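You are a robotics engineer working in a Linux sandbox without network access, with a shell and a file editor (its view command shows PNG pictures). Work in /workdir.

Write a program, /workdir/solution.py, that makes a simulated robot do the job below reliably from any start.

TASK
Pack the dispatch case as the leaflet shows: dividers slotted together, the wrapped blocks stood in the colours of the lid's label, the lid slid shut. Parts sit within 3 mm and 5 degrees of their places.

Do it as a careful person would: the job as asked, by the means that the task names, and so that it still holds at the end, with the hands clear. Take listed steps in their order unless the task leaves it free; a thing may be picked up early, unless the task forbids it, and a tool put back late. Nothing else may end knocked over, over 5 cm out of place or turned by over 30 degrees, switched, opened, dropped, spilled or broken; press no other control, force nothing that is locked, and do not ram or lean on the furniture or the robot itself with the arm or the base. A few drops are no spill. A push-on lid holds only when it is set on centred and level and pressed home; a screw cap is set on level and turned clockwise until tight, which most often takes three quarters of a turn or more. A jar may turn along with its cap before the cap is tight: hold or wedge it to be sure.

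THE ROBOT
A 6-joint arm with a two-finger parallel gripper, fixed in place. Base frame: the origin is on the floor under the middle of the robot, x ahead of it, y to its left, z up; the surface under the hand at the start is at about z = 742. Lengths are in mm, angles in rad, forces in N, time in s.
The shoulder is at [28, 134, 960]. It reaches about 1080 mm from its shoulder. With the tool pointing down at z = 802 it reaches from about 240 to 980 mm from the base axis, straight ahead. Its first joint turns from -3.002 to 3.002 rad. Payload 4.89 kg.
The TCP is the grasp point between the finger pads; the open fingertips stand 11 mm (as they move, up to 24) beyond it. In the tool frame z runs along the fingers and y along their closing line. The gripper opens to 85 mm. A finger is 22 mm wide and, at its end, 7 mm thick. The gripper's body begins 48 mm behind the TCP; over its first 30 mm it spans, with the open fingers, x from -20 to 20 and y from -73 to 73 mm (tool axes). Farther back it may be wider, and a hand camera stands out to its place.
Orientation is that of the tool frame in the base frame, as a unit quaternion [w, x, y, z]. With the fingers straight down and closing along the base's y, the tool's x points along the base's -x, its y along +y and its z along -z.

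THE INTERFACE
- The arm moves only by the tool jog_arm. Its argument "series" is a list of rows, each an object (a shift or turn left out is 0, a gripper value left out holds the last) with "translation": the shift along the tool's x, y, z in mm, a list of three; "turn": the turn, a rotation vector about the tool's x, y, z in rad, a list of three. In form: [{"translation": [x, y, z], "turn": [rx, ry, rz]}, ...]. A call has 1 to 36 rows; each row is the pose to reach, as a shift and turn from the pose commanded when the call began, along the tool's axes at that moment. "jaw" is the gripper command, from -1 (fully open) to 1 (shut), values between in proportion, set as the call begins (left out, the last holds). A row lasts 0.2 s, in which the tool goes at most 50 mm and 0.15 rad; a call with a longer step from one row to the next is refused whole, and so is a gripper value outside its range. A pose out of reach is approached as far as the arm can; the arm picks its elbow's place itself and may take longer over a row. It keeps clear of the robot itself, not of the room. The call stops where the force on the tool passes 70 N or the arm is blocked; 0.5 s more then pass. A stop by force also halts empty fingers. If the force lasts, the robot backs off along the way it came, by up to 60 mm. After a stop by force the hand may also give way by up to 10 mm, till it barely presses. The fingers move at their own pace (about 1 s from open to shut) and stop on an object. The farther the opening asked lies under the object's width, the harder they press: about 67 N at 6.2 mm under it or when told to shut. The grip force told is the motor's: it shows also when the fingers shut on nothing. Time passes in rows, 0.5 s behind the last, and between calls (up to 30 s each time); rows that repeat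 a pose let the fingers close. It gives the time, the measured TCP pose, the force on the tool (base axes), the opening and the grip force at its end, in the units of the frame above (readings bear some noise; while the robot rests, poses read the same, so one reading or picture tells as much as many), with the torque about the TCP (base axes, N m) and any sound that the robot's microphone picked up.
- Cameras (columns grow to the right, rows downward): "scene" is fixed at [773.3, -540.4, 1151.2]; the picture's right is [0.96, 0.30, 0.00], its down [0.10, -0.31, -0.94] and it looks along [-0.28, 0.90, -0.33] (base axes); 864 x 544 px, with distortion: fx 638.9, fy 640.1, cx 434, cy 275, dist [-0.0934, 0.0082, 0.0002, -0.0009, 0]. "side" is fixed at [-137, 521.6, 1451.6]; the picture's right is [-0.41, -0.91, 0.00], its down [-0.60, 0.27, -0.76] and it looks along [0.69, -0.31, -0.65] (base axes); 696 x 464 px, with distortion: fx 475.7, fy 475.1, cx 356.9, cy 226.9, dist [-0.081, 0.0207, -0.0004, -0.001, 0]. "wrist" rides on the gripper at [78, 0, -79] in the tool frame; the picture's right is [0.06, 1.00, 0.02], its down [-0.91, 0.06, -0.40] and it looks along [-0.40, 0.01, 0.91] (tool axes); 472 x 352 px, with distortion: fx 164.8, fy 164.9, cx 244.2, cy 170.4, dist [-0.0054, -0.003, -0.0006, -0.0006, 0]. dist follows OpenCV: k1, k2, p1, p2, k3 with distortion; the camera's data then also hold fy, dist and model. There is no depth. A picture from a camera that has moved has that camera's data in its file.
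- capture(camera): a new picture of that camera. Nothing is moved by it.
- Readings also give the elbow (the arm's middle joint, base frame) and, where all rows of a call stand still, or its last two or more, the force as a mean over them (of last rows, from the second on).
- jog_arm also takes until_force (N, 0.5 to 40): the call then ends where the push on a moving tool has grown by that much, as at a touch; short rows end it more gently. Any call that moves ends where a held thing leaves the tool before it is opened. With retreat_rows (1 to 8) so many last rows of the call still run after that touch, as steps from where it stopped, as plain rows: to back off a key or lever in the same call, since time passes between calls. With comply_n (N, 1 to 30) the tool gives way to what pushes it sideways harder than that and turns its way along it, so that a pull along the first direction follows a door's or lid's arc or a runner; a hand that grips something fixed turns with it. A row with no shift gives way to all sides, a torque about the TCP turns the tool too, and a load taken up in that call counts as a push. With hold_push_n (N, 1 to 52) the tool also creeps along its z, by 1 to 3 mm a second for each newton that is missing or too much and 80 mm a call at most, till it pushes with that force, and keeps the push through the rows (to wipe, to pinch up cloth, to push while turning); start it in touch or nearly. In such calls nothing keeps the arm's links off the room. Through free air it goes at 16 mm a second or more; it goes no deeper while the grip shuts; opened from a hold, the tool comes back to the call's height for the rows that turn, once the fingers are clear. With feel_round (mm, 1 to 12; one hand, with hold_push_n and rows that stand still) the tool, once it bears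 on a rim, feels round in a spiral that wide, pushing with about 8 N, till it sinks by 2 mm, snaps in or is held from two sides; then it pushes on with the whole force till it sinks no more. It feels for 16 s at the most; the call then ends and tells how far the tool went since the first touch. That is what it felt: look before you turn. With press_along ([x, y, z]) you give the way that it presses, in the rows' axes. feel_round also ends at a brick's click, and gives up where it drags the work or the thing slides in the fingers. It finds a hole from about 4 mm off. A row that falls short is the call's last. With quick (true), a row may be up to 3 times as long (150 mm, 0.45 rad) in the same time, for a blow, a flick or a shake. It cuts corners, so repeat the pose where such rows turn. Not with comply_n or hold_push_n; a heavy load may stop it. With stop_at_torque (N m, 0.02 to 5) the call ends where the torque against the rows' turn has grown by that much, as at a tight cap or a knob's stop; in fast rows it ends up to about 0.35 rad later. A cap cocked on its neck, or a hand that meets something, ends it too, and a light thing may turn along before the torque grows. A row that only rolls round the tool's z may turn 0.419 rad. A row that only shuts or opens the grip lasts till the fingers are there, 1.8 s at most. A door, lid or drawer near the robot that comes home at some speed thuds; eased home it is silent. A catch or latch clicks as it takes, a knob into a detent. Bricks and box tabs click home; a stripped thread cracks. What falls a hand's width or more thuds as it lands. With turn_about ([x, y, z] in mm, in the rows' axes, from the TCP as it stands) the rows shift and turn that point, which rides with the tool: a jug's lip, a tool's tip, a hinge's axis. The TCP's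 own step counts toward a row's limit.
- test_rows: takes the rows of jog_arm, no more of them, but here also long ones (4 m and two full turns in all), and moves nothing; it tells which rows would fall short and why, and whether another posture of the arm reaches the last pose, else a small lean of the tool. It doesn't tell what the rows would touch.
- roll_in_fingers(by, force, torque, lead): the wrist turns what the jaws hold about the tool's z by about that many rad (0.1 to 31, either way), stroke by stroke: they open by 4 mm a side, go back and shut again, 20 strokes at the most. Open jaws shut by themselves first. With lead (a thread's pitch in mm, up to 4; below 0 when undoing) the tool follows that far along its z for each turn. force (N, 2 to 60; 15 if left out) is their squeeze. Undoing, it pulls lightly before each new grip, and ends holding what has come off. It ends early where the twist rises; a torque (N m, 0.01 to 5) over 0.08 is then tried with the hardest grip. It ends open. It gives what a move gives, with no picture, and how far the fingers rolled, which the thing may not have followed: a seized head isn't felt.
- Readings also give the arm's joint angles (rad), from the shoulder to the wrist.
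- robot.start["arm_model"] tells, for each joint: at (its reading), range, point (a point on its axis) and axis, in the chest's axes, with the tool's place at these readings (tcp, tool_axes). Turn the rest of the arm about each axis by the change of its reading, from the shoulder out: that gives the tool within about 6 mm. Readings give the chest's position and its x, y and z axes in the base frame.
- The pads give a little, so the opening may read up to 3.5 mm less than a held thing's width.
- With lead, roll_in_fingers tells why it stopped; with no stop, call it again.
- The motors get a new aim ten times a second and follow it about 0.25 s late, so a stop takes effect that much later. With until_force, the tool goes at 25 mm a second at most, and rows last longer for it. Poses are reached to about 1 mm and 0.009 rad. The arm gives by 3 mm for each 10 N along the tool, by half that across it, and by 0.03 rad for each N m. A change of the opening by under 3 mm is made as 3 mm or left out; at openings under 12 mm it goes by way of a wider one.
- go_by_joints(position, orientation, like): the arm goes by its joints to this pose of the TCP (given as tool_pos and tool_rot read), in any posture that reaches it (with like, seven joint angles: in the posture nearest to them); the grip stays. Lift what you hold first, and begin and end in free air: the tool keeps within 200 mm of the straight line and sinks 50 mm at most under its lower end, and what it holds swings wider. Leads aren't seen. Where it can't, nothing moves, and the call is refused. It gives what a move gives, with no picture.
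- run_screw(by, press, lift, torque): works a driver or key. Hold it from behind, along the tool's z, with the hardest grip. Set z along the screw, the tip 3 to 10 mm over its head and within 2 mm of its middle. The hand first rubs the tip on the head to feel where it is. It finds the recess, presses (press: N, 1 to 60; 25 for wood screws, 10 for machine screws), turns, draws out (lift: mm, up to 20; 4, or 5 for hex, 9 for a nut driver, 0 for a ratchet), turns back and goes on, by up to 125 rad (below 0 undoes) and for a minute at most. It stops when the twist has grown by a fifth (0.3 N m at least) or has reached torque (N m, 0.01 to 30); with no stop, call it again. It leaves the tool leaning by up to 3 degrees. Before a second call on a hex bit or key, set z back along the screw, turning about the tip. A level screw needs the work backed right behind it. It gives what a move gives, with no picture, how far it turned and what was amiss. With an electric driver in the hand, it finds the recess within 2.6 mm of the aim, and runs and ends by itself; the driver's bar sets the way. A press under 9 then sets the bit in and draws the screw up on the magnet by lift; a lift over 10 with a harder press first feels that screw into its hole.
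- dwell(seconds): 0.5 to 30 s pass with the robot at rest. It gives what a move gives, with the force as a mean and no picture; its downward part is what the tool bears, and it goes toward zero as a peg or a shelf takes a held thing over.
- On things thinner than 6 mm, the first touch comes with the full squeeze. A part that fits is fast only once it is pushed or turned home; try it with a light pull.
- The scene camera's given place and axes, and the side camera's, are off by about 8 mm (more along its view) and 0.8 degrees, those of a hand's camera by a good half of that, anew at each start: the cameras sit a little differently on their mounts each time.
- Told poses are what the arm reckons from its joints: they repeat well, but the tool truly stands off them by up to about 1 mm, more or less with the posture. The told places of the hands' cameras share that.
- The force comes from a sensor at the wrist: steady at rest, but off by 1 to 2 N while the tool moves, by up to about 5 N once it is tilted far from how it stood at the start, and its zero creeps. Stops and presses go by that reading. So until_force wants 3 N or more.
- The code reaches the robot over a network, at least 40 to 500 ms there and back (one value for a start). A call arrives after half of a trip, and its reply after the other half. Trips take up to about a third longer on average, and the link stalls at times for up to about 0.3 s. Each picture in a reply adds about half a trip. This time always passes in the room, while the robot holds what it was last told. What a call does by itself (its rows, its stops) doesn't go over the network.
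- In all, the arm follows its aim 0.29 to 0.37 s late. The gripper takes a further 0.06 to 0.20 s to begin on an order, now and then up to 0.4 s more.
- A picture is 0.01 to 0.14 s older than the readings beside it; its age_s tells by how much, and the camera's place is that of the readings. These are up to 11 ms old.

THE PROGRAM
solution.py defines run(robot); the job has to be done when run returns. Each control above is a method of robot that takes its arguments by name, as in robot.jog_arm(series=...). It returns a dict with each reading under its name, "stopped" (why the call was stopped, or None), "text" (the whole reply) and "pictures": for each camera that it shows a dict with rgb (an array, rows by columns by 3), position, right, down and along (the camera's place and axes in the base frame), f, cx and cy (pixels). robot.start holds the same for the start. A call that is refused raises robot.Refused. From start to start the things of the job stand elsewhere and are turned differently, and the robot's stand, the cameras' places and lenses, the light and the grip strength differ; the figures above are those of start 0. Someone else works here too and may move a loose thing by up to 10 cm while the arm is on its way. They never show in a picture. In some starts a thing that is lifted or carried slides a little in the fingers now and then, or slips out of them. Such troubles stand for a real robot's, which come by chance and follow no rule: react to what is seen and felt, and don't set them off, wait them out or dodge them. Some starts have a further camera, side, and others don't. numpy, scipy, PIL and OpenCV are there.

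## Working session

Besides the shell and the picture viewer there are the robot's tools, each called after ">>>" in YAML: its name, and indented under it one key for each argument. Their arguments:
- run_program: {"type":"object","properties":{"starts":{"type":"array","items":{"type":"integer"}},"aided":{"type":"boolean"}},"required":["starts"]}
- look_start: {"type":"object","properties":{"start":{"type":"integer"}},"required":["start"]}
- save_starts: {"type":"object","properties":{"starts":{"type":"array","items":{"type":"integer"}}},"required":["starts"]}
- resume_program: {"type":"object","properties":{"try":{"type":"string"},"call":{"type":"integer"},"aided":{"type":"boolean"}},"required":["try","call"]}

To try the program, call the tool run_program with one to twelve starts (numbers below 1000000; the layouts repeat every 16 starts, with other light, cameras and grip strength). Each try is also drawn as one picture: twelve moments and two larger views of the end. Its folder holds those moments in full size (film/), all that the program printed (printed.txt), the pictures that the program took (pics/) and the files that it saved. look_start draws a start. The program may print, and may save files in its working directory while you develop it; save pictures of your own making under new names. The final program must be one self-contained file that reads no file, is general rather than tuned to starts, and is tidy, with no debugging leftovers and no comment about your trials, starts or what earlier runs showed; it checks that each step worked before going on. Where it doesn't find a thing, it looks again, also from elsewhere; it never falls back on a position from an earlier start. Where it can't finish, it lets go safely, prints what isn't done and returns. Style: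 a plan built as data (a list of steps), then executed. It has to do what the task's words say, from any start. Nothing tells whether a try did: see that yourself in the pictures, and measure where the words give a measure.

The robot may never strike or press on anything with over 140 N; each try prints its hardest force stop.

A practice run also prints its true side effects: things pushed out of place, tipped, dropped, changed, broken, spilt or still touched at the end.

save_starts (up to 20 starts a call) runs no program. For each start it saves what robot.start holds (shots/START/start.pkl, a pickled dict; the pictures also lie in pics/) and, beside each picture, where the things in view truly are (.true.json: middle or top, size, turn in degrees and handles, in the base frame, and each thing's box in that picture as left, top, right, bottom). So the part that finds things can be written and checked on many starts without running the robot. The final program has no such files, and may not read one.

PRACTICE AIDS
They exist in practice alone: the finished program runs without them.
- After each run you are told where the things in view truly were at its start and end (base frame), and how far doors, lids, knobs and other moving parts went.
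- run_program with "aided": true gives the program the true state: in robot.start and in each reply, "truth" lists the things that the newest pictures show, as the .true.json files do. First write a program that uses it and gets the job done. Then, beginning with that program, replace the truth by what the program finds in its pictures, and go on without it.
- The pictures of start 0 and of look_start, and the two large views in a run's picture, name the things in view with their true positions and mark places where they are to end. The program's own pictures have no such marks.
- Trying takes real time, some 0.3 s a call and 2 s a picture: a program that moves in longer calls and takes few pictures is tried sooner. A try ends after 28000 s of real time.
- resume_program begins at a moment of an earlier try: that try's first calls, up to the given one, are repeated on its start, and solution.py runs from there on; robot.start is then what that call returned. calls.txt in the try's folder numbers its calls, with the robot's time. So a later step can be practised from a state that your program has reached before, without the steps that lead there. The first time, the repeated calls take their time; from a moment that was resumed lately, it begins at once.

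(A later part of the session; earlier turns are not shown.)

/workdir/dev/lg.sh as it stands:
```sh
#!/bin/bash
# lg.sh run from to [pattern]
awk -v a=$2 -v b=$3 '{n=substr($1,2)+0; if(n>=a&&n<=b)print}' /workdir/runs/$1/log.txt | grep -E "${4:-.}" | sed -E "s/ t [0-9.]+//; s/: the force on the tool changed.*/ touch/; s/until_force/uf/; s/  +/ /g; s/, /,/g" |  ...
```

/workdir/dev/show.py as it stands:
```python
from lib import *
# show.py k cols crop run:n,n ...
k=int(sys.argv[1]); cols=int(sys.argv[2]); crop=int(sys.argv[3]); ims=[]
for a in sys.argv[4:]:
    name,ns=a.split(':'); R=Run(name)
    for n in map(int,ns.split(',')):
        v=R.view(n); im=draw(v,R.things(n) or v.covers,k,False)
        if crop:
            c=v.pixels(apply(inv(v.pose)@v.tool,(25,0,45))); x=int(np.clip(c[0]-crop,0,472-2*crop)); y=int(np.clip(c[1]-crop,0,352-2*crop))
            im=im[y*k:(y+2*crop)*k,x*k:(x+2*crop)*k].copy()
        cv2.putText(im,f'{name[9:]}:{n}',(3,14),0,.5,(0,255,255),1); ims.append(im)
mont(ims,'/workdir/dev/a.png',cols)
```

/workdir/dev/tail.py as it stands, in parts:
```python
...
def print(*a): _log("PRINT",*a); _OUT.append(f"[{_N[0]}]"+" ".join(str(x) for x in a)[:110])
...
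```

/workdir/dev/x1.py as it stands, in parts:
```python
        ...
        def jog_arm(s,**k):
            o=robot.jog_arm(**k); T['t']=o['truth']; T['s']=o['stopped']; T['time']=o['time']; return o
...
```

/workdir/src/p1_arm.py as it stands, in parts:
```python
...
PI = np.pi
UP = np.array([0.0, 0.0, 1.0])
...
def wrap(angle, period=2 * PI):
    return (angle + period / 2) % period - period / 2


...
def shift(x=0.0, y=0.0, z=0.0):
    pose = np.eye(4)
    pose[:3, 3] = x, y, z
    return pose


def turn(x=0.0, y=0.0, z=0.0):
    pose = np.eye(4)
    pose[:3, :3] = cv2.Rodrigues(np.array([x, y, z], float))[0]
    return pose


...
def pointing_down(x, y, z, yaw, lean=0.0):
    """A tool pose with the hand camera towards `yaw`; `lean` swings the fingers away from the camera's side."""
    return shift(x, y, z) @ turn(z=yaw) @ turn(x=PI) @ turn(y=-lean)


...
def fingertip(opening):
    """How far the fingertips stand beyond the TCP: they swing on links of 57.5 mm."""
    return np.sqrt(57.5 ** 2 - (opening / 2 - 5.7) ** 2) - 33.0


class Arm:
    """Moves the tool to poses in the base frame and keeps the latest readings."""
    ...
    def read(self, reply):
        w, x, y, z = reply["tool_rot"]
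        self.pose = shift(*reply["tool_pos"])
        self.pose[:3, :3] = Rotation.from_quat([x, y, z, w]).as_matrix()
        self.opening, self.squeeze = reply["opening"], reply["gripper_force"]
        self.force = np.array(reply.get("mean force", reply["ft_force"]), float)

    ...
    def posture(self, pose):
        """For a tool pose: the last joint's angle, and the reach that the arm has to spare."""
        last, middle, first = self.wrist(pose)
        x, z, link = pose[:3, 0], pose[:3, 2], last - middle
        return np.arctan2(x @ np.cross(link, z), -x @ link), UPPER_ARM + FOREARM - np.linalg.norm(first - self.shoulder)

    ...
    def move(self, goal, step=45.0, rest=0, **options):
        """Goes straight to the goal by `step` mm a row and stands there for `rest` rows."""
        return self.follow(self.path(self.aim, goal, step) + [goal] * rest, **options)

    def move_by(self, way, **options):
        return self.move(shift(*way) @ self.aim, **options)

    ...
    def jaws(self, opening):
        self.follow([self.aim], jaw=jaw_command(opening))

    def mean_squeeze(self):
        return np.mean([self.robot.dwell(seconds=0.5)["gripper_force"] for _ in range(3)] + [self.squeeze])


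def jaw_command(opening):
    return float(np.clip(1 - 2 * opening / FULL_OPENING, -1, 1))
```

```bash
cd /workdir && cat > dev/yaws.py <<'EOF'
import sys,re,glob,numpy as np
rows=[]
for run in sys.argv[1:]:
  for d in sorted(glob.glob(f'/workdir/runs/{run}_start*')):
    try: L=open(d+'/log.txt').read().split('\n')
    except: continue
    cur=None; out=[]; sc=0
    for l in L:
        if 'STOCK' in l: sc=float(re.search(r'scale (\S+)',l)[1])
        if '=====' in l:
            if cur and 'yaw' in cur and 'sq' in cur: out.append(cur)
            cur={'n':l.split('=====')[1]} if 'stand block' in l else None
        if not cur: continue
        if re.search(r'\] stand_block',l) and 'until_force' in l: cur['sq']=float(re.search(r'op \S+ (\S+)',l)[1])
        if re.search(r'fit (likeness|seen_in_cell|block_is_in) block',l):
            m=re.findall(r'\[([^\[\]]*)\]',l); cur['yaw']=np.degrees(float(m[-1].split()[-1])/1000); cur['d']=np.hypot(*[float(x) for x in m[-2].split()][:2])
    if out: print(d.split('/')[-1][:3],d.split('start')[-1].ljust(5),sc,'sq %.1f'%np.median([c['sq'] for c in out]),' '.join('%4.1f'%c['yaw'] for c in out),'| dmax %.1f'%max(c['d'] for c in out))
EOF
python3 dev/yaws.py 02[0-9] 03[0-9] | tail -62
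```

```text
022 35    1.028 sq 3.5  3.0 -0.3  1.6  0.1  1.8 -0.5  2.1  2.4  0.6 -2.3 -1.6 | dmax 2.0
022 37    0.972 sq 2.2 -2.8 -0.7  0.5 -0.1  1.4  0.8 -0.3 -2.1 -1.1 -0.7  0.3  0.3 | dmax 2.6
022 8     1.028 sq 3.5 -1.9  1.1 -1.1 -0.3 -0.8  0.6 -2.1 -1.8  1.0  1.0  0.6  0.5 | dmax 1.8
023 12    0.983 sq 2.7 -1.3 -0.0 -5.9  0.9 -1.0 -0.2 -1.3 -1.1  0.1 | dmax 1.3
023 35    1.027 sq 3.5 -1.0 -0.5  1.4  0.7  0.4 -2.4 -1.6  2.5  0.2  1.3  1.9 -0.3 | dmax 1.3
024 12    0.983 sq 3.1  2.2  0.4 -2.1  0.8 -2.3 -0.7  0.6  1.7  1.0  0.4 -0.5 -0.3 | dmax 1.2
024 22    0.974 sq 3.2  1.5 -0.2  3.8 -1.0 -1.9  3.8  3.2  2.5 -0.4 -1.5  0.3 -2.2 | dmax 1.6
024 35    1.028 sq 3.4  0.6  1.4 -2.0  0.6 -0.6 -1.6 -1.4  1.3  0.5 -3.3  0.3  2.5 | dmax 2.4
024 8     1.028 sq 4.0 -1.0  0.1 -2.0  0.7  0.4  1.5  1.4  0.8 -1.3  3.3  1.7  0.2 | dmax 1.8
025 0     0.968 sq 2.3 -0.2  1.2  4.1  0.5 -3.9 -1.0 -1.5 -2.3  0.2 -0.6  0.2 -1.3 | dmax 1.6
025 1     0.96 sq 2.8 -1.8 -2.2 -1.0  0.2 -1.3 -0.9 -0.7  1.7  1.5  0.5 -1.0 -1.1 | dmax 2.3
025 13    0.986 sq 2.2 -0.7  0.6  0.3  2.1  2.5  2.0  0.7  2.1 -0.7  5.6  0.7 -2.3 | dmax 2.6
025 14    1.02 sq 2.2 -0.1 -0.7 -1.3 -0.1  0.7  1.3 -0.3  0.6  0.4 -2.9 -0.5 -0.9 | dmax 2.5
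025 4     0.999 sq 1.1 -1.0  1.2  0.5  0.9 -6.5 -0.2  0.8 -6.6  0.0  1.0  2.1 -0.0 | dmax 1.3
025 7     0.976 sq 2.3 -0.6  0.2  3.1  1.6  1.1  2.4 -0.2  0.5 -0.5 -1.7  0.9  1.7 | dmax 1.6
027 18    0.993 sq 4.3  0.2  0.7  2.5 -0.4  1.0 -1.3 -0.7 -3.8  0.8  2.6 -1.4 -0.9 | dmax 2.4
027 19    1.027 sq 3.9 -4.0 -0.9 -0.3 -0.5 -3.7 -0.4  0.6  0.4 -1.0  0.4 -0.5 -0.7 | dmax 3.9
027 21    0.972 sq 3.2 -0.1  1.0 -0.9 -0.6 -0.7  1.4 -0.2  0.7 -0.1  4.2  0.3  0.0 | dmax 2.6
027 26    0.986 sq 2.5 -0.8 -2.0  3.3  0.5 -1.2 -0.5 -0.4  0.0 -0.7  3.2 -1.2 -2.2 | dmax 2.5
027 27    0.973 sq 2.8 -1.3  0.7  0.1  0.9 -1.0 -0.5 -0.7 -2.1  2.1  1.5 -0.4  3.0 | dmax 2.4
027 31    0.965 sq 1.6 -1.5 -0.0 -1.2  0.5 -0.4  0.5 -1.7 -1.5 -0.2 -3.4  0.5 -0.6 | dmax 2.2
027 41    1.03 sq 2.2 -2.0  0.9  0.8  0.5  0.0  1.8  0.4  0.5  2.6 -2.3  1.1 -2.9 | dmax 2.9
031 3     1.026 sq 3.7 -0.1  0.7 -1.7 -0.6 -0.5  1.8  0.3 -2.5  1.5 -2.0  0.3  0.0 | dmax 2.0
031 37    0.972 sq 2.1 -0.5 -0.6 -4.9  0.5  4.1  0.9  3.3 -0.3 -1.8 -0.0  1.5  0.0 | dmax 1.6
031 4     0.999 sq 1.1 -2.2 -1.4  1.9  1.0 -0.4 -0.0  1.3 -4.3  1.9 -1.4  1.3 -0.2 | dmax 2.1
031 6     0.975 sq 2.2  0.1 -0.3  0.9  0.3  0.0  2.8  1.9 -0.7  0.1 -1.2  0.2 -0.5 | dmax 1.9
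031 70    0.972 sq 3.1  1.1 -0.6  0.2  0.1 -0.1 -1.5 -0.6 -0.5  0.6 -0.4 -1.1 -1.9 | dmax 5.2
031 8     1.028 sq 4.0 -0.2 -0.0 -1.1 -0.6  0.6  0.9  0.1 -4.4  0.3  0.7  0.8 -2.0 | dmax 1.7
033 2068  1.0 sq 1.9 -0.5  1.8 -1.0 -0.8 -5.7 -0.3  0.3 -1.5  1.1 -1.0  1.9 -0.7 | dmax 2.1
033 2102  0.973 sq 1.7 -1.1  1.0  3.0  0.2  3.6 -2.7  2.5 -1.0  0.0 -2.6  1.7 -0.9 | dmax 2.0
033 2119  0.976 sq 3.3  1.5  0.7  4.7  1.4 -0.0  0.1  0.6  0.4 -0.1  0.1 -1.5 -1.1 | dmax 1.6
034 3     1.026 sq 3.9  0.3  0.2 -0.9  0.6 -3.4 -2.1  1.6  5.2  2.1 -2.0 | dmax 1.7
034 6     0.975 sq 2.4 -1.3 -0.6 -1.9  0.1  3.2  1.9  3.2 -0.4 -1.1  0.1 -1.4 -0.2 | dmax 2.3
034 9     1.03 sq 3.5 -0.3 -1.3  0.1  0.1 -1.4  1.3 -1.2 -2.0  0.3 -2.9  0.9  1.1 | dmax 1.7
037 3     1.026 sq 3.9  1.3  0.7 -1.1 -0.5 -0.5  2.1  2.6  2.2 -0.9 -0.1  0.6 -0.3 -1.0 | dmax 3.5
037 9     1.03 sq 3.4  2.3  0.7  0.7  1.7  0.8 -1.7 -1.0  0.2  0.1  0.5  0.4 -0.5 | dmax 1.8
038 3016  1.03 sq 4.4  0.3 -0.2  2.2  5.9  0.6 -2.5  0.3 -0.0  2.3  0.6  4.1  1.4 | dmax 1.9
038 3033  1.03 sq 2.2 -0.5 -1.2 -0.8 -0.0  4.5  1.7  0.5 -0.9 -0.7 -0.3  0.2 -1.0 | dmax 1.6
038 3050  0.985 sq 1.7 -2.1  0.2  0.1  1.0  1.5  0.7  0.5  0.3  0.6  2.2 -0.5  0.1 | dmax 2.3
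038 3067  0.973 sq 3.3 -0.5  0.7  1.0  0.9 -1.9 -0.9 -1.0 -1.6  1.5 -3.2  0.7 -0.5 | dmax 1.6
038 3084  0.985 sq 1.6 -1.3 -0.5 -0.7  0.1  2.1 -0.2 -0.1  1.2  0.2 -0.9  0.5  0.7 | dmax 3.3
038 3101  0.984 sq 2.0 -1.9  0.2  0.1  2.1 -1.1  1.3  0.2  0.6  0.2 -0.4 -0.1 -0.6 | dmax 1.9
038 3118  1.02 sq 1.8 -0.7  1.1  1.4  0.9 -1.9  1.0  0.9  0.3  1.1 -0.3 -0.1  0.2 | dmax 1.5
038 3135  0.964 sq 2.7 -0.3 -0.7 -1.8  0.5 -4.8  1.2 -1.4  1.5 -0.6 -1.1  0.3 -1.2 | dmax 2.3
```

```bash
cd /workdir && cat dev/evalu.py; cat > dev/yaws2.py <<'EOF'
import sys,re,glob,pickle,os,numpy as np
for run in sys.argv[1:]:
  for d in sorted(glob.glob(f'/workdir/runs/{run}_start*')):
    try: L=open(d+'/log.txt').read().split('\n')
    except: continue
    case=None; out={}; sq=[]; sc=0
    for l in L:
        if 'STOCK' in l and 'scale' in l: sc=float(re.search(r'scale (\S+)',l)[1])
        if re.search(r'\] stand_block',l) and 'until_force' in l and ' op ' in l: sq.append(float(re.search(r'op \S+ (\S+)',l)[1]))
        if 'enter the lid' in l: break
        m=re.search(r'TRUTH (.*?) \[([^\]]*)\] (\S+)',l)
        if not m: continue
        p=np.array([float(x) for x in m[2].split(',')])
        try: y=float(m[3])
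        except: continue
        if m[1]=='dispatch case': case=(p,y)
        elif 'wrapped block' in m[1] and case and np.linalg.norm(p[:2]-case[0][:2])<70 and abs(p[2]-case[0][2]+4)<2:
            a=np.radians(case[1]); q=np.array([[np.cos(a),np.sin(a)],[-np.sin(a),np.cos(a)]])@(p-case[0])[:2]
            out[(round(-q[1]/35),round(q[0]/35+1.5))]=(y-case[1]+45)%90-45
    if len(out)>3: print(d.split('/')[-1][:3],d.split('start')[-1].ljust(4),sc,'sq %.1f'%np.median(sq or [0]),' '.join('%2.0f'%out[k] if k in out else ' .' for k in [(r,c) for r in(-1,0,1) for c in range(4)]))
EOF
python3 dev/yaws2.py 01[0-9] 02[0-9] 03[0-9]
```

```text
# true offsets of packed parts (aided runs)
from lib import *
for d in sorted(sum((glob.glob(f'/workdir/runs/{a}*') for a in sys.argv[1:]),[])):
    S,T=pickle.load(open(d+'/states.pkl','rb'))
    if not T: continue
    sc=pickle.loads(list(S.values())[-1][1])['scale']; last={}
    for n in sorted(T):
        c=[t for t in T[n] if t['name']=='dispatch case']
        if not c: continue
        C=shift(*c[0]['centre'])@turn(z=np.radians(c[0]['yaw']))
        for t in T[n]:
            p=apply(inv(C),t['centre'])
            if t is c[0] or abs(p[0])>70 or abs(p[1])>55 or p[2]>10: continue
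            q=p[:2]/PITCH/sc; cell=np.round(q*2)/2
            last[tuple(cell+0.)]=(t['name'],np.linalg.norm(q-cell)*PITCH*sc,abs(wrap(t['yaw']-c[0]['yaw'],90)),t['tilt'],p[2])
    B=[v for v in last.values() if 'block' in v[0]]; D=[v for v in last.values() if 'divider' in v[0]]
    pat=' '.join(''.join(last.get((c,r+0.),('-',))[0][0] for c in COLUMNS) for r in ROWS)
    f=lambda X:[round(float(max([x[k] for x in X],default=0)),1) for k in (1,2,3,4)]
    print(os.path.basename(d),pat,'blocks',len(B),f(B),'div',len(D),f(D))
018 0    0.968 sq 0.0  0  0  0  0  0  . -1  0  .  .  .  .
018 1    0.96 sq 0.0  . -1  0  1  1  0  1  1  0  0  .  0
018 4    0.999 sq 0.0  1  0 -1  .  1  .  0  .  . -1  .  .
018 7    0.977 sq 0.0  0  . -1  0 -1  .  0  0  0  0 -1  0
019 10   0.986 sq 0.0 -1  1  0  .  0  .  0  0  0  0  0  0
019 11   0.974 sq 0.0  1  1  1  1  1  .  1  1  1  1  .  1
019 2    0.993 sq 0.0 -1 -1  0  0 -2  0  0  0  . -1  2  .
019 3    1.026 sq 0.0  0  0  0  0  0  0  0  0  .  .  .  .
019 5    0.972 sq 0.0  0  0  0  0  0  0  1  0  .  0  0  .
019 6    0.975 sq 0.0  0  0  0  .  1  1  1  0  1  0  1  .
019 9    1.03 sq 0.0  0  0 -1  1 -1 -1  0 -1  . -1 -1  .
022 35   1.028 sq 3.5  0 -1  0  0  0  0  .  0  .  0  0  .
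022 37   0.972 sq 2.2  0  0  1  1  0  1  0  0  .  0  0  .
022 8    1.028 sq 3.5  1  1  1  0  1  1  .  1  .  1  0  1
023 12   0.983 sq 2.7  0  . -2  0  0 -1  0  0  0  .  .  .
023 35   1.027 sq 3.5  0  0  1  0 -1  1  1  0  .  0  0  .
024 12   0.983 sq 3.1  2  .  1  2  1  2  .  1  4  1  1  1
024 22   0.974 sq 3.2  0  0  1  .  0  1  .  1  0  1  1  1
024 35   1.028 sq 3.4  1  0  0  0  0  0  0 -1  .  0 -1  .
024 8    1.028 sq 4.0  0  1  0  0  1  1  .  1  .  1  1  1
025 0    0.968 sq 2.3  1  1  0  1  0  .  0  0  0  0  .  0
025 1    0.96 sq 2.8  .  0  0  0  0  0  0 -1  1  1  . -1
025 13   0.986 sq 2.2  1  1  1  .  1  3  1  2  0  1  2  .
025 14   1.02 sq 2.2  .  1  1  .  1  1  1  1  1  1  1  1
025 4    0.999 sq 1.1  0  .  0  0  1  0  . -1  0  0  0  0
025 7    0.976 sq 2.3  1  1  1  .  0  .  1  1  0  1  0  1
027 18   0.993 sq 4.3 -1  .  0 -1  0 -1 -1 -1  0  0 -1  .
027 19   1.027 sq 3.9 -1  . -1 -1 -1 -1  0 -1 -1 -1 -1  .
027 21   0.972 sq 3.2  1  0  1  0  0  1  1  1  .  1  1  .
027 26   0.986 sq 2.5  0  0  0  .  0  .  0  0  0  0  0  0
027 27   0.973 sq 2.8  0  1  0  0  0  0  .  0  2  0  .  2
027 31   0.965 sq 1.6  0  1  0  1  1  1  0  1  .  1  1  .
027 41   1.03 sq 2.2 -1  0 -1  0  0  0  0  0  0  0  .  .
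031 3    1.026 sq 3.7 -1  0  0 -1  0  0 -1  0  .  0  0  .
031 37   0.972 sq 2.1  0  0  0  0  0  0  0  0  .  0 -1  .
031 4    0.999 sq 1.1  1  0  1  .  0  .  1  0  1  0  1  0
031 6    0.975 sq 2.2  0  1  1  .  1  1  1  1  1  1  1  .
031 70   0.972 sq 3.1  0  0  0  0  0  0  .  0  .  0  0  0
031 8    1.028 sq 4.0  0  0  0  0  1  0  .  0  .  0  0  0
033 2068 1.0 sq 1.9  1  1  1  .  1  .  1  0  1  1  1  1
033 2102 0.973 sq 1.7  0  .  0  0  0 -1  0  0  0 -1  0  .
033 2119 0.976 sq 3.3  2  1  1  .  1  .  0  1  0  2  0  1
034 3    1.026 sq 4.0  0  0  0  1  0  .  .  .  .  .  .  .
034 6    0.975 sq 2.4  0  0  1  0  1  0  1  0  0  1  .  .
034 9    1.03 sq 3.5  0 -1  0  0  0  0 -1  0  0  0  .  .
035 6    0 sq 0.0  0  1  1  .  1  1  .  .  .  .  .  .
036 3    0 sq 0.0  0  0  0  0  0  .  .  .  .  .  .  .
037 3    1.026 sq 3.8  0  .  0  0  0  0  0  1  0  0  0  .
037 9    1.03 sq 3.5  0 -1 -1  1  0 -1 -1 -2 -1 -1  .  .
```

```bash
cd /workdir && dev/lg.sh 038_start3016 180 610 "stand_block 169[46]|let_go" 130; python3 dev/show.py 3 3 70 038_start3016:305,307,311,565,567,571
```

```text
[187] stand_block 1694 1 {'uf': 4} [600.6,258.2,843.9] F [-0.15,0.22,-0.17] T [-0.04,0.01,-0.02] op 25.7 3.5 
[188] let_go 1324 1 {'jaw': 0.3} [600.7,258.2,843.9] F [-0.2,0.22,-0.05] T [0.0,0.0,-0.02] op 29.3 0.1 
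[189] stand_block 1696 6 [600.2,258.4,900.2] F [-0.3,0.9,-0.1] T [-0.11,-0.05,-0.03] op 29.3 0.1 
[230] stand_block 1694 4 {'uf': 4} [608.4,222.7,825.8] F [-0.1,0.3,0.3] T [-0.04,-0.04,-0.04] op 25.7 4.6 
[231] let_go 1324 1 {'jaw': 0.3} [608.3,222.7,825.7] F [-0.14,0.54,0.33] T [-0.08,-0.06,-0.05] op 30.5 0.2 
[232] stand_block 1696 8 [608.1,222.8,899.9] F [-0.1,0.6,-0.1] T [-0.09,-0.02,-0.04] op 30.0 0.1 
[267] stand_block 1694 4 {'uf': 4} [614.7,187.5,826.0] F [-0.2,0.3,-0.1] T [-0.04,-0.05,-0.01] op 25.7 4.7 
[268] let_go 1324 1 {'jaw': 0.3} [614.7,187.6,826.0] F [-0.34,0.18,0.27] T [0.01,-0.08,-0.02] op 30.0 0.0 
[269] stand_block 1696 8 [614.1,187.4,899.5] F [-0.5,0.1,-0.6] T [-0.03,-0.07,-0.04] op 30.0 0.1 
[308] stand_block 1694 2 {'uf': 4} [622.6,152.1,830.6] F [0.0,0.1,-0.4] T [-0.02,-0.02,-0.02] op 25.7 5.0 
[309] let_go 1324 1 {'jaw': 0.3} [622.6,152.1,830.6] F [0.12,0.24,-0.15] T [-0.06,0.02,-0.02] op 30.0 0.0 
[310] stand_block 1696 7 [622.4,152.1,900.4] F [-0.5,0.7,-0.3] T [-0.1,-0.09,-0.04] op 30.5 0.5 
[347] stand_block 1694 4 {'uf': 4} [564.6,252.0,826.6] F [0.3,0.6,-0.3] T [-0.08,0.01,-0.04] op 25.7 4.6 
[348] let_go 1324 1 {'jaw': 0.3} [564.7,251.9,826.5] F [-0.13,0.58,-0.2] T [-0.07,-0.03,-0.05] op 30.0 0.1 
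[349] stand_block 1696 8 [564.2,251.3,900.7] F [-0.2,0.6,-0.6] T [-0.08,-0.03,-0.03] op 30.5 0.0 
[383] stand_block 1694 4 {'uf': 4} [573.2,216.0,825.0] F [-0.3,0.4,-0.1] T [-0.05,-0.07,-0.03] op 25.7 1.3 
[384] let_go 1324 1 {'jaw': 0.3} [573.2,216.0,825.0] F [-0.14,0.29,0.01] T [-0.02,-0.02,-0.03] op 29.5 0.1 
[385] stand_block 1696 8 [573.1,216.4,899.0] F [-0.4,0.7,-0.1] T [-0.1,-0.07,-0.04] op 29.5 0.0 
[418] stand_block 1694 4 {'uf': 4} [580.6,180.2,823.8] F [-0.1,0.7,-0.6] T [-0.09,-0.02,-0.02] op 25.7 4.2 
[419] let_go 1324 1 {'jaw': 0.3} [580.6,180.2,823.8] F [-0.18,0.52,-0.27] T [-0.05,-0.01,-0.02] op 30.5 0.1 
[420] stand_block 1696 8 [579.7,180.2,900.1] F [0.1,0.3,-0.4] T [-0.03,0.02,-0.03] op 30.5 0.2 
[453] stand_block 1694 4 {'uf': 4} [586.9,144.6,826.6] F [-0.3,0.4,-0.1] T [-0.04,-0.07,-0.05] op 25.7 4.9 
[454] let_go 1324 1 {'jaw': 0.3} [586.9,144.5,826.5] F [-0.22,0.31,0.22] T [-0.01,-0.09,-0.04] op 30.5 0.1 
[455] stand_block 1696 8 [586.7,144.2,900.5] F [0.0,0.4,-0.7] T [-0.05,-0.02,-0.04] op 30.5 0.0 
[491] stand_block 1694 1 {'uf': 4} [529.9,243.6,844.3] F [-0.41,0.66,-0.02] T [-0.07,-0.07,0.01] op 25.7 5.1 
[492] let_go 1324 1 {'jaw': 0.3} [529.9,243.6,844.4] F [-0.41,0.69,0.11] T [-0.04,-0.05,0.0] op 30.0 0.0 
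[493] stand_block 1696 6 [529.7,243.8,900.2] F [-0.3,0.3,0.1] T [-0.04,-0.06,-0.01] op 30.5 0.3 
[527] stand_block 1694 3 {'uf': 4} [537.0,208.3,825.4] F [0.2,0.7,0.1] T [-0.11,0.0,-0.02] op 25.7 1.3 
[528] let_go 1324 1 {'jaw': 0.3} [537.0,208.3,825.4] F [-0.08,0.5,0.25] T [-0.09,-0.03,-0.03] op 29.5 0.1 
[529] stand_block 1696 8 [536.8,208.1,898.3] F [-0.6,0.2,-0.1] T [-0.03,-0.1,-0.07] op 29.5 0.0 
[568] stand_block 1694 4 {'uf': 4} [543.8,173.2,825.9] F [-0.3,0.3,0.4] T [-0.02,-0.05,-0.03] op 25.7 3.6 
[569] let_go 1324 1 {'jaw': 0.3} [543.7,173.2,825.9] F [-0.39,0.26,0.52] T [-0.02,-0.1,-0.01] op 29.3 0.1 
[570] stand_block 1696 8 [543.8,173.1,900.1] F [-0.4,0.2,-0.1] T [-0.03,-0.08,-0.02] op 29.3 0.9 
[605] stand_block 1694 2 {'uf': 4} [550.9,138.1,830.5] F [-0.1,0.0,0.1] T [0.01,-0.04,-0.03] op 25.7 3.9 
[606] let_go 1324 1 {'jaw': 0.3} [550.9,138.1,830.5] F [-0.12,-0.12,0.46] T [0.02,-0.02,-0.02] op 30.5 0.0 
[607] stand_block 1696 7 [550.9,138.2,900.0] F [-0.6,-0.2,0.0] T [0.05,-0.1,-0.03] op 30.5 0.2 Traceback (most recent call last):
  File "/workdir/dev/show.py", line 7, in <module>
    v=R.view(n); im=draw(v,R.things(n) or v.covers,k,False)
  File "/workdir/dev/lib.py", line 30, in view
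    m=s.meta[n]; f=sorted(glob.glob(s.d+'/pics/*_wrist.png'),key=lambda x:int(os.path.basename(x).split('_')[0]))[-len(s.meta):][sorted(s.meta).index(n)][:-4]; p=json.load(open(f+'.json')); p['rgb']=cv2.imread(f+'.png')[...,::-1]
      ~~~~~~^^^
KeyError: 305
```

View /workdir/dev/a.png

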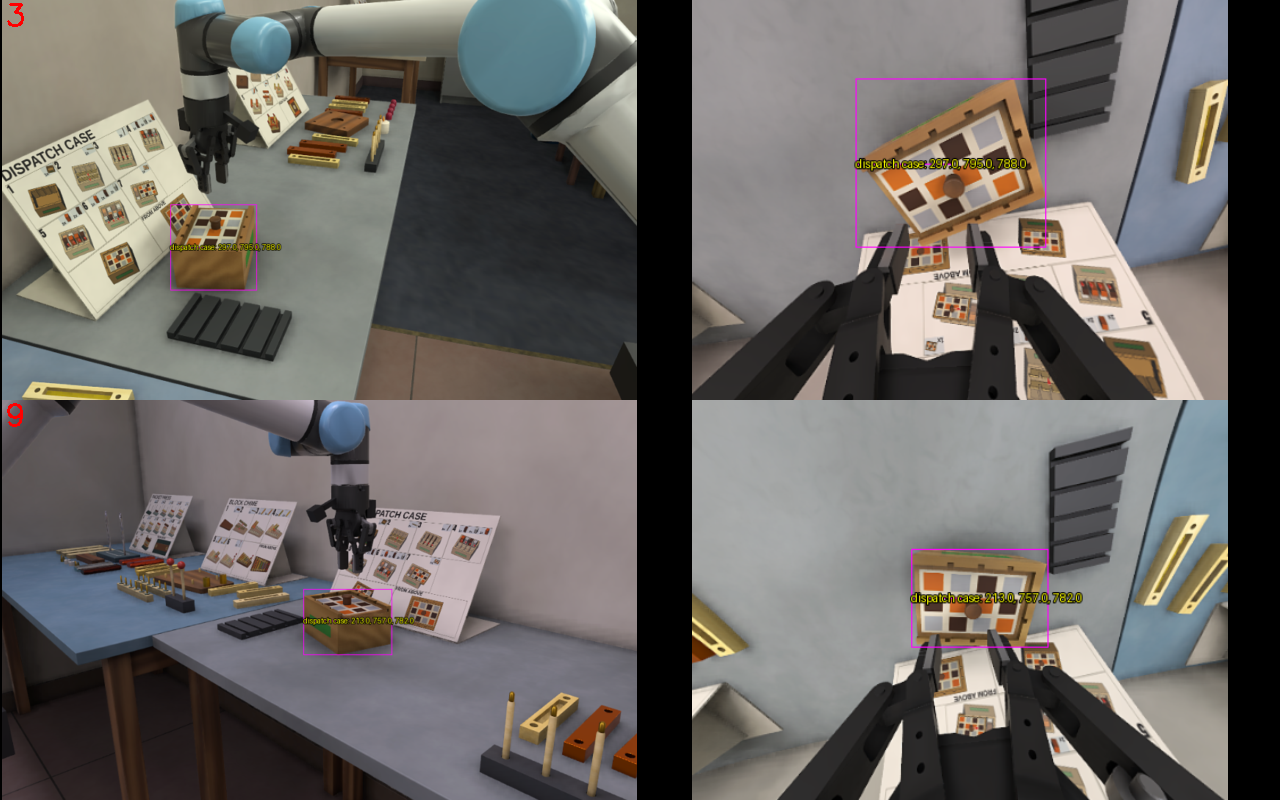

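```bash
cd /workdir && python3 dev/show.py 3 3 70 038_start3016:302,307,311,562,567,571 && echo ok
```

```text
ok
```

View /workdir/dev/a.png

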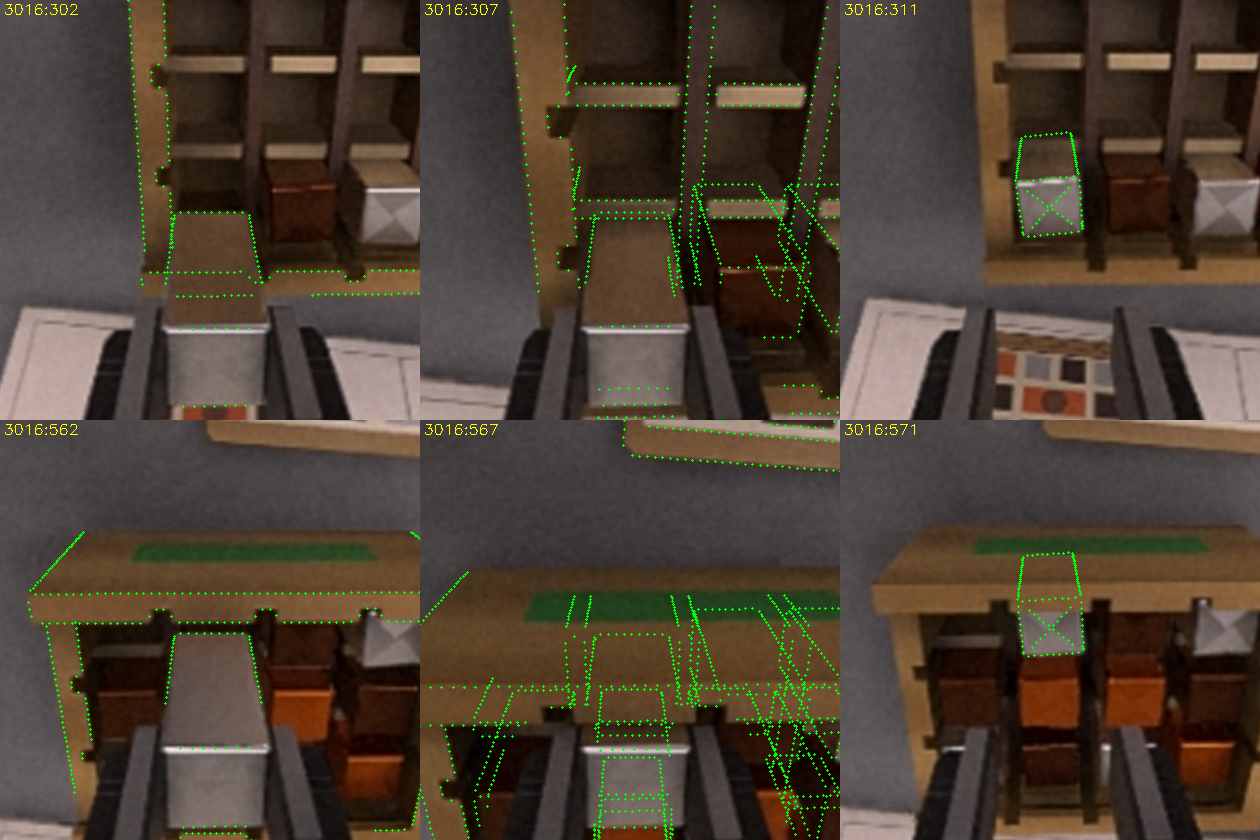

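```bash
cd /workdir && sed -n 303,313p runs/038_start3016/calls.txt | cut -c1-170; cat > solution.py <<'EOF'
import numpy as np
def show(o,tag):
    p=np.array(o.get('tool_pos',[622,152,0]))
    print(tag,o.get('tool_pos'),o.get('opening'),o.get('gripper_force'),[(t['centre'],t['yaw'],t['tilt']) for t in o.get('truth') or [] if 'block' in t['name'] and np.hypot(t['centre'][0]-622,t['centre'][1]-153)<15])
def run(robot):
    show(robot.start,'start')
    o=robot.jog_arm(series=[{}],jaw=1-2*29.75/85); show(o,'open'); print(o['text'][-300:])
    o=robot.dwell(seconds=1); show(o,'dwell')
    o=robot.jog_arm(series=[{'translation':[0,0,-10*k]} for k in range(1,8)]); show(o,'up')
    show(robot.capture(camera='wrist'),'cap')
EOF
```

```text
303 566.4 s dwell
304 567.4 s dwell
305 568.5 s dwell
306 573.0 s jog_arm
307 573.1 s capture
308 574.3 s jog_arm
309 575.4 s jog_arm
310 577.5 s jog_arm
311 577.6 s capture
312 580.5 s jog_arm
313 580.6 s capture
```

>>> resume_program:
  try: "038_start3016"
  call: 308
  aided: true

```text
start 3016: the program ran to its end; ended at 579 s after 4 calls; force stops 0; side effects: none; picture: runs/039_start3016/film.png
truly, at the start (base frame, mm): dispatch case middle [575.0, 199.0, 776.0], turned -79.0 degrees; long divider middle [577.0, 419.0, 756.0], turned -88.0 degrees; long divider middle [613.0, 420.0, 756.0], turned -88.0 degrees; short divider middle [469.0, 415.0, 756.0], turned -88.0 degrees; short divider middle [505.0, 416.0, 756.0], turned -88.0 degrees; short divider middle [541.0, 418.0, 756.0], turned -88.0 degrees; copper wrapped block middle [556.0, -70.0, 765.0], turned 5.0 degrees; silver wrapped block middle [602.0, 23.0, 765.0], turned -61.0 degrees; dark wrapped block middle [652.0, 53.0, 765.0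], turned 88.0 degrees; silver wrapped block middle [505.0, -88.0, 765.0], turned -123.0 degrees; dark wrapped block middle [444.0, 1.0, 765.0], turned -84.0 degrees; copper wrapped block middle [461.0, 47.0, 765.0], turned -2.0 degrees; copper wrapped block middle [696.0, -78.0, 765.0], turned 142.0 degrees; dark wrapped block middle [533.0, 23.0, 765.0], turned -87.0 degrees; silver wrapped block middle [408.0, -60.0, 765.0], turned -39.0 degrees; dark wrapped block middle [392.0, -204.0, 765.0], turned -35.0 degrees
truly, at the end (base frame, mm): dispatch case middle [575.0, 198.0, 776.0], turned -79.0 degrees; long divider middle [593.0, 202.0, 760.0], turned 101.0 degrees; long divider middle [558.0, 195.0, 760.0], turned 101.0 degrees; short divider middle [583.0, 163.0, 760.0], turned -169.0 degrees; short divider middle [569.0, 233.0, 760.0], turned -168.0 degrees; short divider middle [575.0, 198.0, 760.0], turned -169.0 degrees; copper wrapped block middle [556.0, -70.0, 765.0], turned 5.0 degrees; silver wrapped block middle [621.0, 152.0, 772.0], turned -73.0 degrees; dark wrapped block middle [614.0, 188.0, 772.0], turned 105.0 degrees; silver wrapped block middle [608.0, 223.0, 772.0], turned -78.0 degrees; dark wrapped block middle [444.0, 1.0, 765.0], turned -84.0 degrees; copper wrapped block middle [461.0, 47.0, 765.0], turned -2.0 degrees; copper wrapped block middle [600.0, 259.0, 772.0], turned -168.0 degrees; dark wrapped block middle [533.0, 23.0, 765.0], turned -87.0 degrees; silver wrapped block middle [408.0, -60.0, 765.0], turned -39.0 degrees; dark wrapped block middle [392.0, -204.0, 765.0], turned -35.0 degrees
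start [622.7, 152.1, 830.4] 25.7 5.0 [([622.0, 152.0, 790.0], -79.0, 0)]
open [622.7, 152.1, 830.4] 30.0 0.1 [([621.0, 152.0, 772.0], -73.0, 0)]
0.02, 0.03, -0.02]
opening: 30.0
gripper_force: 0.1
joint angles: [0.03, 0.447, 0.0, 1.883, 2.327, 1.566, -0.169]
elbow: [244.1, 13.1, 1342.9]
joints allow a turn about the tool's z of: [3.142, -2.793]
chest position: [0.1, -0.1, 960.0]
chest axes: [[1.0, 0.0, 0.0], [0.0, 1.0, 0.0], [0.0, 0.0, 1.0]]
dwell [622.7, 152.1, 830.4] 30.5 0.0 [([621.0, 152.0, 772.0], -73.0, 0)]
up [622.0, 152.3, 900.6] 30.0 0.0 [([621.0, 152.0, 772.0], -73.0, 0)]
cap None None None [([621.0, 152.0, 772.0], -73.0, 0)]
```

```bash
cd /workdir && cat > dev/droptest.py <<'EOF'

def truth(robot,xy):
    o=robot.dwell(seconds=0.5)
    ts=[t for t in o['truth'] if 'block' in t['name']]
    return min(ts,key=lambda t:np.hypot(*(np.array(t['centre'][:2])-xy)))
def run(robot):
    arm=Arm(robot); W=25.75
    arm.jaws(W+4); arm.move_by(80*UP,step=12)
    def pose(x,y,z,yaw):
        return min((pointing_down(x,y,z,np.radians(yaw)+k*PI/2) for k in (0,2)),key=lambda p:abs(arm.posture(p)[0]))
    def close(sq):
        for _ in range(6):
            arm.jaws(W+4); arm.jaws(W-sq)
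            if arm.mean_squeeze()>1: break
        return arm.mean_squeeze()
    arm.move(pose(533.5,23,910,-87),jaw=jaw_command(38)); arm.move(pose(533.5,23,804.7,-87),step=10,rest=2)
    arm.jaws(W-.2); close(.68); arm.move_by(105*UP,step=10)
    X,Y=573.0,216.0
    arm.move(pose(X,Y,910,-78.7),rest=2); robot.capture(camera='wrist')
    arm.move(pose(X,Y,830,-78.7),step=3,until_force=4)
    for h,sq,op,dx,dy,tx,ty in CASES:
        res=[]
        for k in range(N):
            arm.move(pose(X,Y,813+h,-78.7)@shift(dx,dy,40)@turn(tx,ty)@shift(z=-40),step=3,until_force=4)
            s=arm.squeeze; a=truth(robot,(X,Y))
            arm.jaws(W+op)
            b=truth(robot,(X,Y))
            res.append('%.0fN:%d(%d,%d)'%(s,wrap(b['yaw']-a['yaw'],90),*np.subtract(b['centre'],a['centre'])[:2]))
            arm.jaws(W+9); arm.move(pose(X,Y,813,-78.7),step=4,rest=1); arm.jaws(W-.2); close(sq)
            arm.move(pose(X,Y,813+h+6,-78.7),step=5)
        print((h,sq,op,dx,dy,tx,ty),' '.join(res))
N=5
CASES=[(17,.68,4,0,0,0,0),(11,.68,4,0,0,0,0),(5,.68,4,0,0,0,0),(30,.68,4,0,0,0,0),(17,.68,10,0,0,0,0),(17,.68,4,0,0,.009,0),(17,.68,4,0,0,0,.009),(17,.68,4,0,0,.009,.009),(17,.68,4,0,0,-.009,.009)]
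EOF
cat src/p1_arm.py dev/droptest.py > solution.py
```

```text
(no output)
```

>>> resume_program:
  try: "038_start3016"
  call: 308
  aided: true

```text
start 3016: the program ran to its end; ended at 1534 s after 757 calls; force stops 0; side effects: case block is still touched; picture: runs/040_start3016/film.png
truly, at the start (base frame, mm): dispatch case middle [575.0, 199.0, 776.0], turned -79.0 degrees; long divider middle [577.0, 419.0, 756.0], turned -88.0 degrees; long divider middle [613.0, 420.0, 756.0], turned -88.0 degrees; short divider middle [469.0, 415.0, 756.0], turned -88.0 degrees; short divider middle [505.0, 416.0, 756.0], turned -88.0 degrees; short divider middle [541.0, 418.0, 756.0], turned -88.0 degrees; copper wrapped block middle [556.0, -70.0, 765.0], turned 5.0 degrees; silver wrapped block middle [602.0, 23.0, 765.0], turned -61.0 degrees; dark wrapped block middle [652.0, 53.0, 765.0], turned 88.0 degrees; silver wrapped block middle [505.0, -88.0, 765.0], turned -123.0 degrees; dark wrapped block middle [444.0, 1.0, 765.0], turned -84.0 degrees; copper wrapped block middle [461.0, 47.0, 765.0], turned -2.0 degrees; copper wrapped block middle [696.0, -78.0, 765.0], turned 142.0 degrees; dark wrapped block middle [533.0, 23.0, 765.0], turned -87.0 degrees; silver wrapped block middle [408.0, -60.0, 765.0], turned -39.0 degrees; dark wrapped block middle [392.0, -204.0, 765.0], turned -35.0 degrees
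truly, at the end (base frame, mm): dispatch case middle [579.0, 200.0, 776.0], turned -79.0 degrees; long divider middle [596.0, 203.0, 760.0], turned 101.0 degrees; long divider middle [561.0, 197.0, 760.0], turned 101.0 degrees; short divider middle [585.0, 164.0, 760.0], turned -169.0 degrees; short divider middle [571.0, 236.0, 760.0], turned -169.0 degrees; short divider middle [578.0, 199.0, 760.0], turned -169.0 degrees; copper wrapped block middle [556.0, -70.0, 765.0], turned 5.0 degrees; silver wrapped block middle [623.0, 153.0, 772.0], turned -73.0 degrees; dark wrapped block middle [616.0, 189.0, 772.0], turned 105.0 degrees; silver wrapped block middle [613.0, 224.0, 772.0], turned -79.0 degrees; dark wrapped block middle [444.0, 1.0, 765.0], turned -84.0 degrees; copper wrapped block middle [461.0, 47.0, 765.0], turned -2.0 degrees; copper wrapped block middle [603.0, 260.0, 772.0], turned -169.0 degrees; dark wrapped block middle [572.0, 220.0, 789.0], turned -78.0 degrees; silver wrapped block middle [408.0, -60.0, 765.0], turned -39.0 degrees; dark wrapped block middle [392.0, -204.0, 765.0], turned -35.0 degrees
(17, 0.68, 4, 0, 0, 0, 0) 1N:0(0,0) 4N:-1(0,0) 4N:0(-1,0) 5N:0(0,0) 5N:0(0,0)
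(11, 0.68, 4, 0, 0, 0, 0) 5N:0(0,0) 5N:0(0,0) 5N:0(0,0) 4N:0(0,0) 4N:-1(0,0)
(5, 0.68, 4, 0, 0, 0, 0) 5N:0(-1,-1) 4N:0(0,0) 5N:0(0,0) 5N:0(1,1) 5N:0(1,0)
(30, 0.68, 4, 0, 0, 0, 0) 4N:1(3,4) 5N:1(1,0) 5N:1(0,0) 5N:1(0,0) 4N:0(0,0)
(17, 0.68, 10, 0, 0, 0, 0) 4N:0(1,0) 5N:-1(0,-1) 5N:0(0,0) 1N:-2(0,-1) 4N:-2(0,-1)
(17, 0.68, 4, 0, 0, 0.009, 0) 5N:0(0,0) 4N:0(0,0) 5N:0(1,0) 1N:-1(-1,0) 4N:-1(0,0)
(17, 0.68, 4, 0, 0, 0, 0.009) 5N:-1(0,0) 5N:-1(-1,1) 5N:-1(-1,1) 5N:0(-1,0) 1N:0(0,0)
(17, 0.68, 4, 0, 0, 0.009, 0.009) 4N:1(0,0) 5N:0(0,0) 5N:0(1,0) 5N:0(0,1) 5N:0(0,0)
(17, 0.68, 4, 0, 0, -0.009, 0.009) 5N:-1(0,1) 5N:-1(0,0) 5N:0(0,0) 1N:0(2,-2) 4N:-1(0,2)
```

```bash
cd /workdir && python3 - <<'EOF'
s=open('dev/droptest.py').read()
s=s.replace("arm.jaws(W+4); arm.move_by(80*UP,step=12)","arm.move_by(np.array([-1,-.2,0]),rest=3); print('first',truth(robot,(622,152))); arm.jaws(W+4); print(truth(robot,(622,152))['yaw']); arm.move_by(80*UP,step=12)")
s=s.replace("for k in (0,2)","for k in (1,3)").replace("X,Y=573.0,216.0","X,Y=579.3,180.4").replace("arm.jaws(W+9)","arm.jaws(W+10)")
s=s[:s.index("N=5")]+'''N=4
CASES=[(17,.68,4,dx,dy,0,0) for dx,dy in [(0,0),(1,0),(-1,0),(0,1),(0,-1),(1,1),(-1,1),(1,-1),(-1,-1)]]+[(17,.68,4,0,0,.018,.018),(17,.68,4,0,0,-.018,.018),(17,.68,4,0,0,.009,.027),(17,.68,4,0,0,.009,-.027)]+[(17,.68,4,dx,dy,0,0) for dx,dy in [(2,0),(-2,0),(0,2),(0,-2)]]
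'''
open('dev/droptest.py','w').write(s)
EOF
cat src/p1_arm.py dev/droptest.py > solution.py
```

```text
(no output)
```

>>> resume_program:
  try: "038_start3016"
  call: 308
  aided: true

```text
start 3016: the program ran to its end; ended at 1950 s after 1133 calls; force stops 0; side effects: case block is still touched; picture: runs/041_start3016/film.png
truly, at the start (base frame, mm): dispatch case middle [575.0, 199.0, 776.0], turned -79.0 degrees; long divider middle [577.0, 419.0, 756.0], turned -88.0 degrees; long divider middle [613.0, 420.0, 756.0], turned -88.0 degrees; short divider middle [469.0, 415.0, 756.0], turned -88.0 degrees; short divider middle [505.0, 416.0, 756.0], turned -88.0 degrees; short divider middle [541.0, 418.0, 756.0], turned -88.0 degrees; copper wrapped block middle [556.0, -70.0, 765.0], turned 5.0 degrees; silver wrapped block middle [602.0, 23.0, 765.0], turned -61.0 degrees; dark wrapped block middle [652.0, 53.0, 765.0], turned 88.0 degrees; silver wrapped block middle [505.0, -88.0, 765.0], turned -123.0 degrees; dark wrapped block middle [444.0, 1.0, 765.0], turned -84.0 degrees; copper wrapped block middle [461.0, 47.0, 765.0], turned -2.0 degrees; copper wrapped block middle [696.0, -78.0, 765.0], turned 142.0 degrees; dark wrapped block middle [533.0, 23.0, 765.0], turned -87.0 degrees; silver wrapped block middle [408.0, -60.0, 765.0], turned -39.0 degrees; dark wrapped block middle [392.0, -204.0, 765.0], turned -35.0 degrees
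truly, at the end (base frame, mm): dispatch case middle [576.0, 198.0, 776.0], turned -78.0 degrees; long divider middle [594.0, 202.0, 760.0], turned 102.0 degrees; long divider middle [558.0, 195.0, 760.0], turned 102.0 degrees; short divider middle [583.0, 163.0, 760.0], turned -168.0 degrees; short divider middle [569.0, 233.0, 760.0], turned -168.0 degrees; short divider middle [576.0, 199.0, 760.0], turned -168.0 degrees; copper wrapped block middle [556.0, -70.0, 765.0], turned 5.0 degrees; silver wrapped block middle [622.0, 153.0, 772.0], turned -75.0 degrees; dark wrapped block middle [615.0, 188.0, 772.0], turned 106.0 degrees; silver wrapped block middle [608.0, 223.0, 772.0], turned -78.0 degrees; dark wrapped block middle [444.0, 1.0, 765.0], turned -84.0 degrees; copper wrapped block middle [461.0, 47.0, 765.0], turned -2.0 degrees; copper wrapped block middle [601.0, 259.0, 772.0], turned -168.0 degrees; dark wrapped block middle [579.0, 181.0, 795.0], turned -79.0 degrees; silver wrapped block middle [408.0, -60.0, 765.0], turned -39.0 degrees; dark wrapped block middle [392.0, -204.0, 765.0], turned -35.0 degrees
first {'name': 'silver wrapped block', 'centre': [620.0, 152.0, 790.0], 'size': [26.0, 26.0, 60.0], 'yaw': -79.0, 'tilt': 0, 'foot_top_z': [760.0, 820.0]}
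-74.0
(17, 0.68, 4, 0, 0, 0, 0) 1N:1(0,0) 4N:-4(-1,0) 6N:2(-3,-2) 1N:0(0,0)
(17, 0.68, 4, 1, 0, 0, 0) 4N:0(0,0) 1N:1(0,0) 4N:0(0,0) 1N:0(1,1)
(17, 0.68, 4, -1, 0, 0, 0) 4N:0(0,0) 1N:1(0,-1) 4N:-2(0,0) 6N:3(0,-1)
(17, 0.68, 4, 0, 1, 0, 0) 2N:-2(0,0) 4N:0(0,0) 1N:0(0,0) 4N:0(0,0)
(17, 0.68, 4, 0, -1, 0, 0) 1N:1(0,-1) 5N:0(0,0) 2N:1(0,0) 4N:0(0,0)
(17, 0.68, 4, 1, 1, 0, 0) 2N:1(3,0) 5N:1(0,0) 1N:0(0,0) 4N:0(0,0)
(17, 0.68, 4, -1, 1, 0, 0) 1N:-1(1,0) 4N:-2(-1,0) 5N:0(0,0) 1N:0(0,-1)
(17, 0.68, 4, 1, -1, 0, 0) 5N:0(0,0) 0N:2(-1,0) 4N:0(0,0) 5N:0(0,0)
(17, 0.68, 4, -1, -1, 0, 0) 1N:0(0,0) 4N:0(0,0) 2N:0(0,0) 5N:0(0,0)
(17, 0.68, 4, 0, 0, 0.018, 0.018) 1N:0(-3,-1) 4N:0(0,0) 4N:0(-1,1) 2N:0(-1,0)
(17, 0.68, 4, 0, 0, -0.018, 0.018) 4N:0(0,1) 2N:0(0,0) 4N:0(0,0) 5N:1(0,2)
(17, 0.68, 4, 0, 0, 0.009, 0.027) 1N:0(0,1) 4N:0(0,0) 1N:0(0,-1) 4N:5(1,0)
(17, 0.68, 4, 0, 0, 0.009, -0.027) 11N:3(2,1) 4N:-3(0,0) 4N:1(1,-2) 0N:-1(0,1)
(17, 0.68, 4, 2, 0, 0, 0) 4N:1(0,0) 4N:1(0,0) 1N:1(3,0) 4N:1(0,0)
(17, 0.68, 4, -2, 0, 0, 0) 1N:0(0,0) 4N:-1(0,0) 4N:0(-1,0) 1N:1(-4,1)
(17, 0.68, 4, 0, 2, 0, 0) 5N:0(0,0) 1N:0(1,0) 4N:0(0,0) 1N:0(0,0)
(17, 0.68, 4, 0, -2, 0, 0) 4N:0(0,0) 1N:0(-1,0) 4N:0(0,0) 1N:1(0,0)
```

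```bash
cd /workdir && cat > dev/twisttest.py <<'EOF'

def truth(robot,xy):
    o=robot.dwell(seconds=0.5)
    ts=[t for t in o['truth'] if 'block' in t['name']]
    t=min(ts,key=lambda t:np.hypot(*(np.array(t['centre'][:2])-xy)))
    return [int(x) for x in t['centre']],int(wrap(t['yaw']+79,90))
def run(robot):
    arm=Arm(robot); W=25.75
    arm.jaws(W+4); arm.move_by(40*UP,step=12)
    def pose(x,y,z,yaw):
        return min((pointing_down(x,y,z,np.radians(yaw)+k*PI/2) for k in (1,3)),key=lambda p:abs(arm.posture(p)[0]))
    for (X,Y),op,by,deep in [((622,152),8,-6,1),((622,152),8,-3,1),((622,152),8,3,2),((614.7,187.5),0,-4,1),((614.7,187.5),0,-3,2),((614.7,187.5),8,3,1),((600.6,258.2),8,4,1),((600.6,258.2),8,-4,1)]:
        z=734.5+66*1.03+fingertip(op)
        arm.move(pose(X,Y,z+30,-78.7-by/2),jaw=jaw_command(op),rest=3)
        a=truth(robot,(X,Y)); f0=arm.force[2]
        arm.move(pose(X,Y,z+2,-78.7-by/2),step=4,rest=3); fs=[]
        for k in range(6):
            arm.move_by(-UP,rest=3); fs.append(round(float(arm.force[2]-f0),1))
            if fs[-1]>1.5*deep**1.5: break
        arm.move(arm.aim@turn(z=-np.radians(by)),rest=3); fs.append(round(float(arm.force[2]-f0),1))
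        arm.move_by(30*UP,step=10)
        print(op,by,fs,a,truth(robot,(X,Y)))
EOF
cat src/p1_arm.py dev/twisttest.py > solution.py
```

```text
(no output)
```

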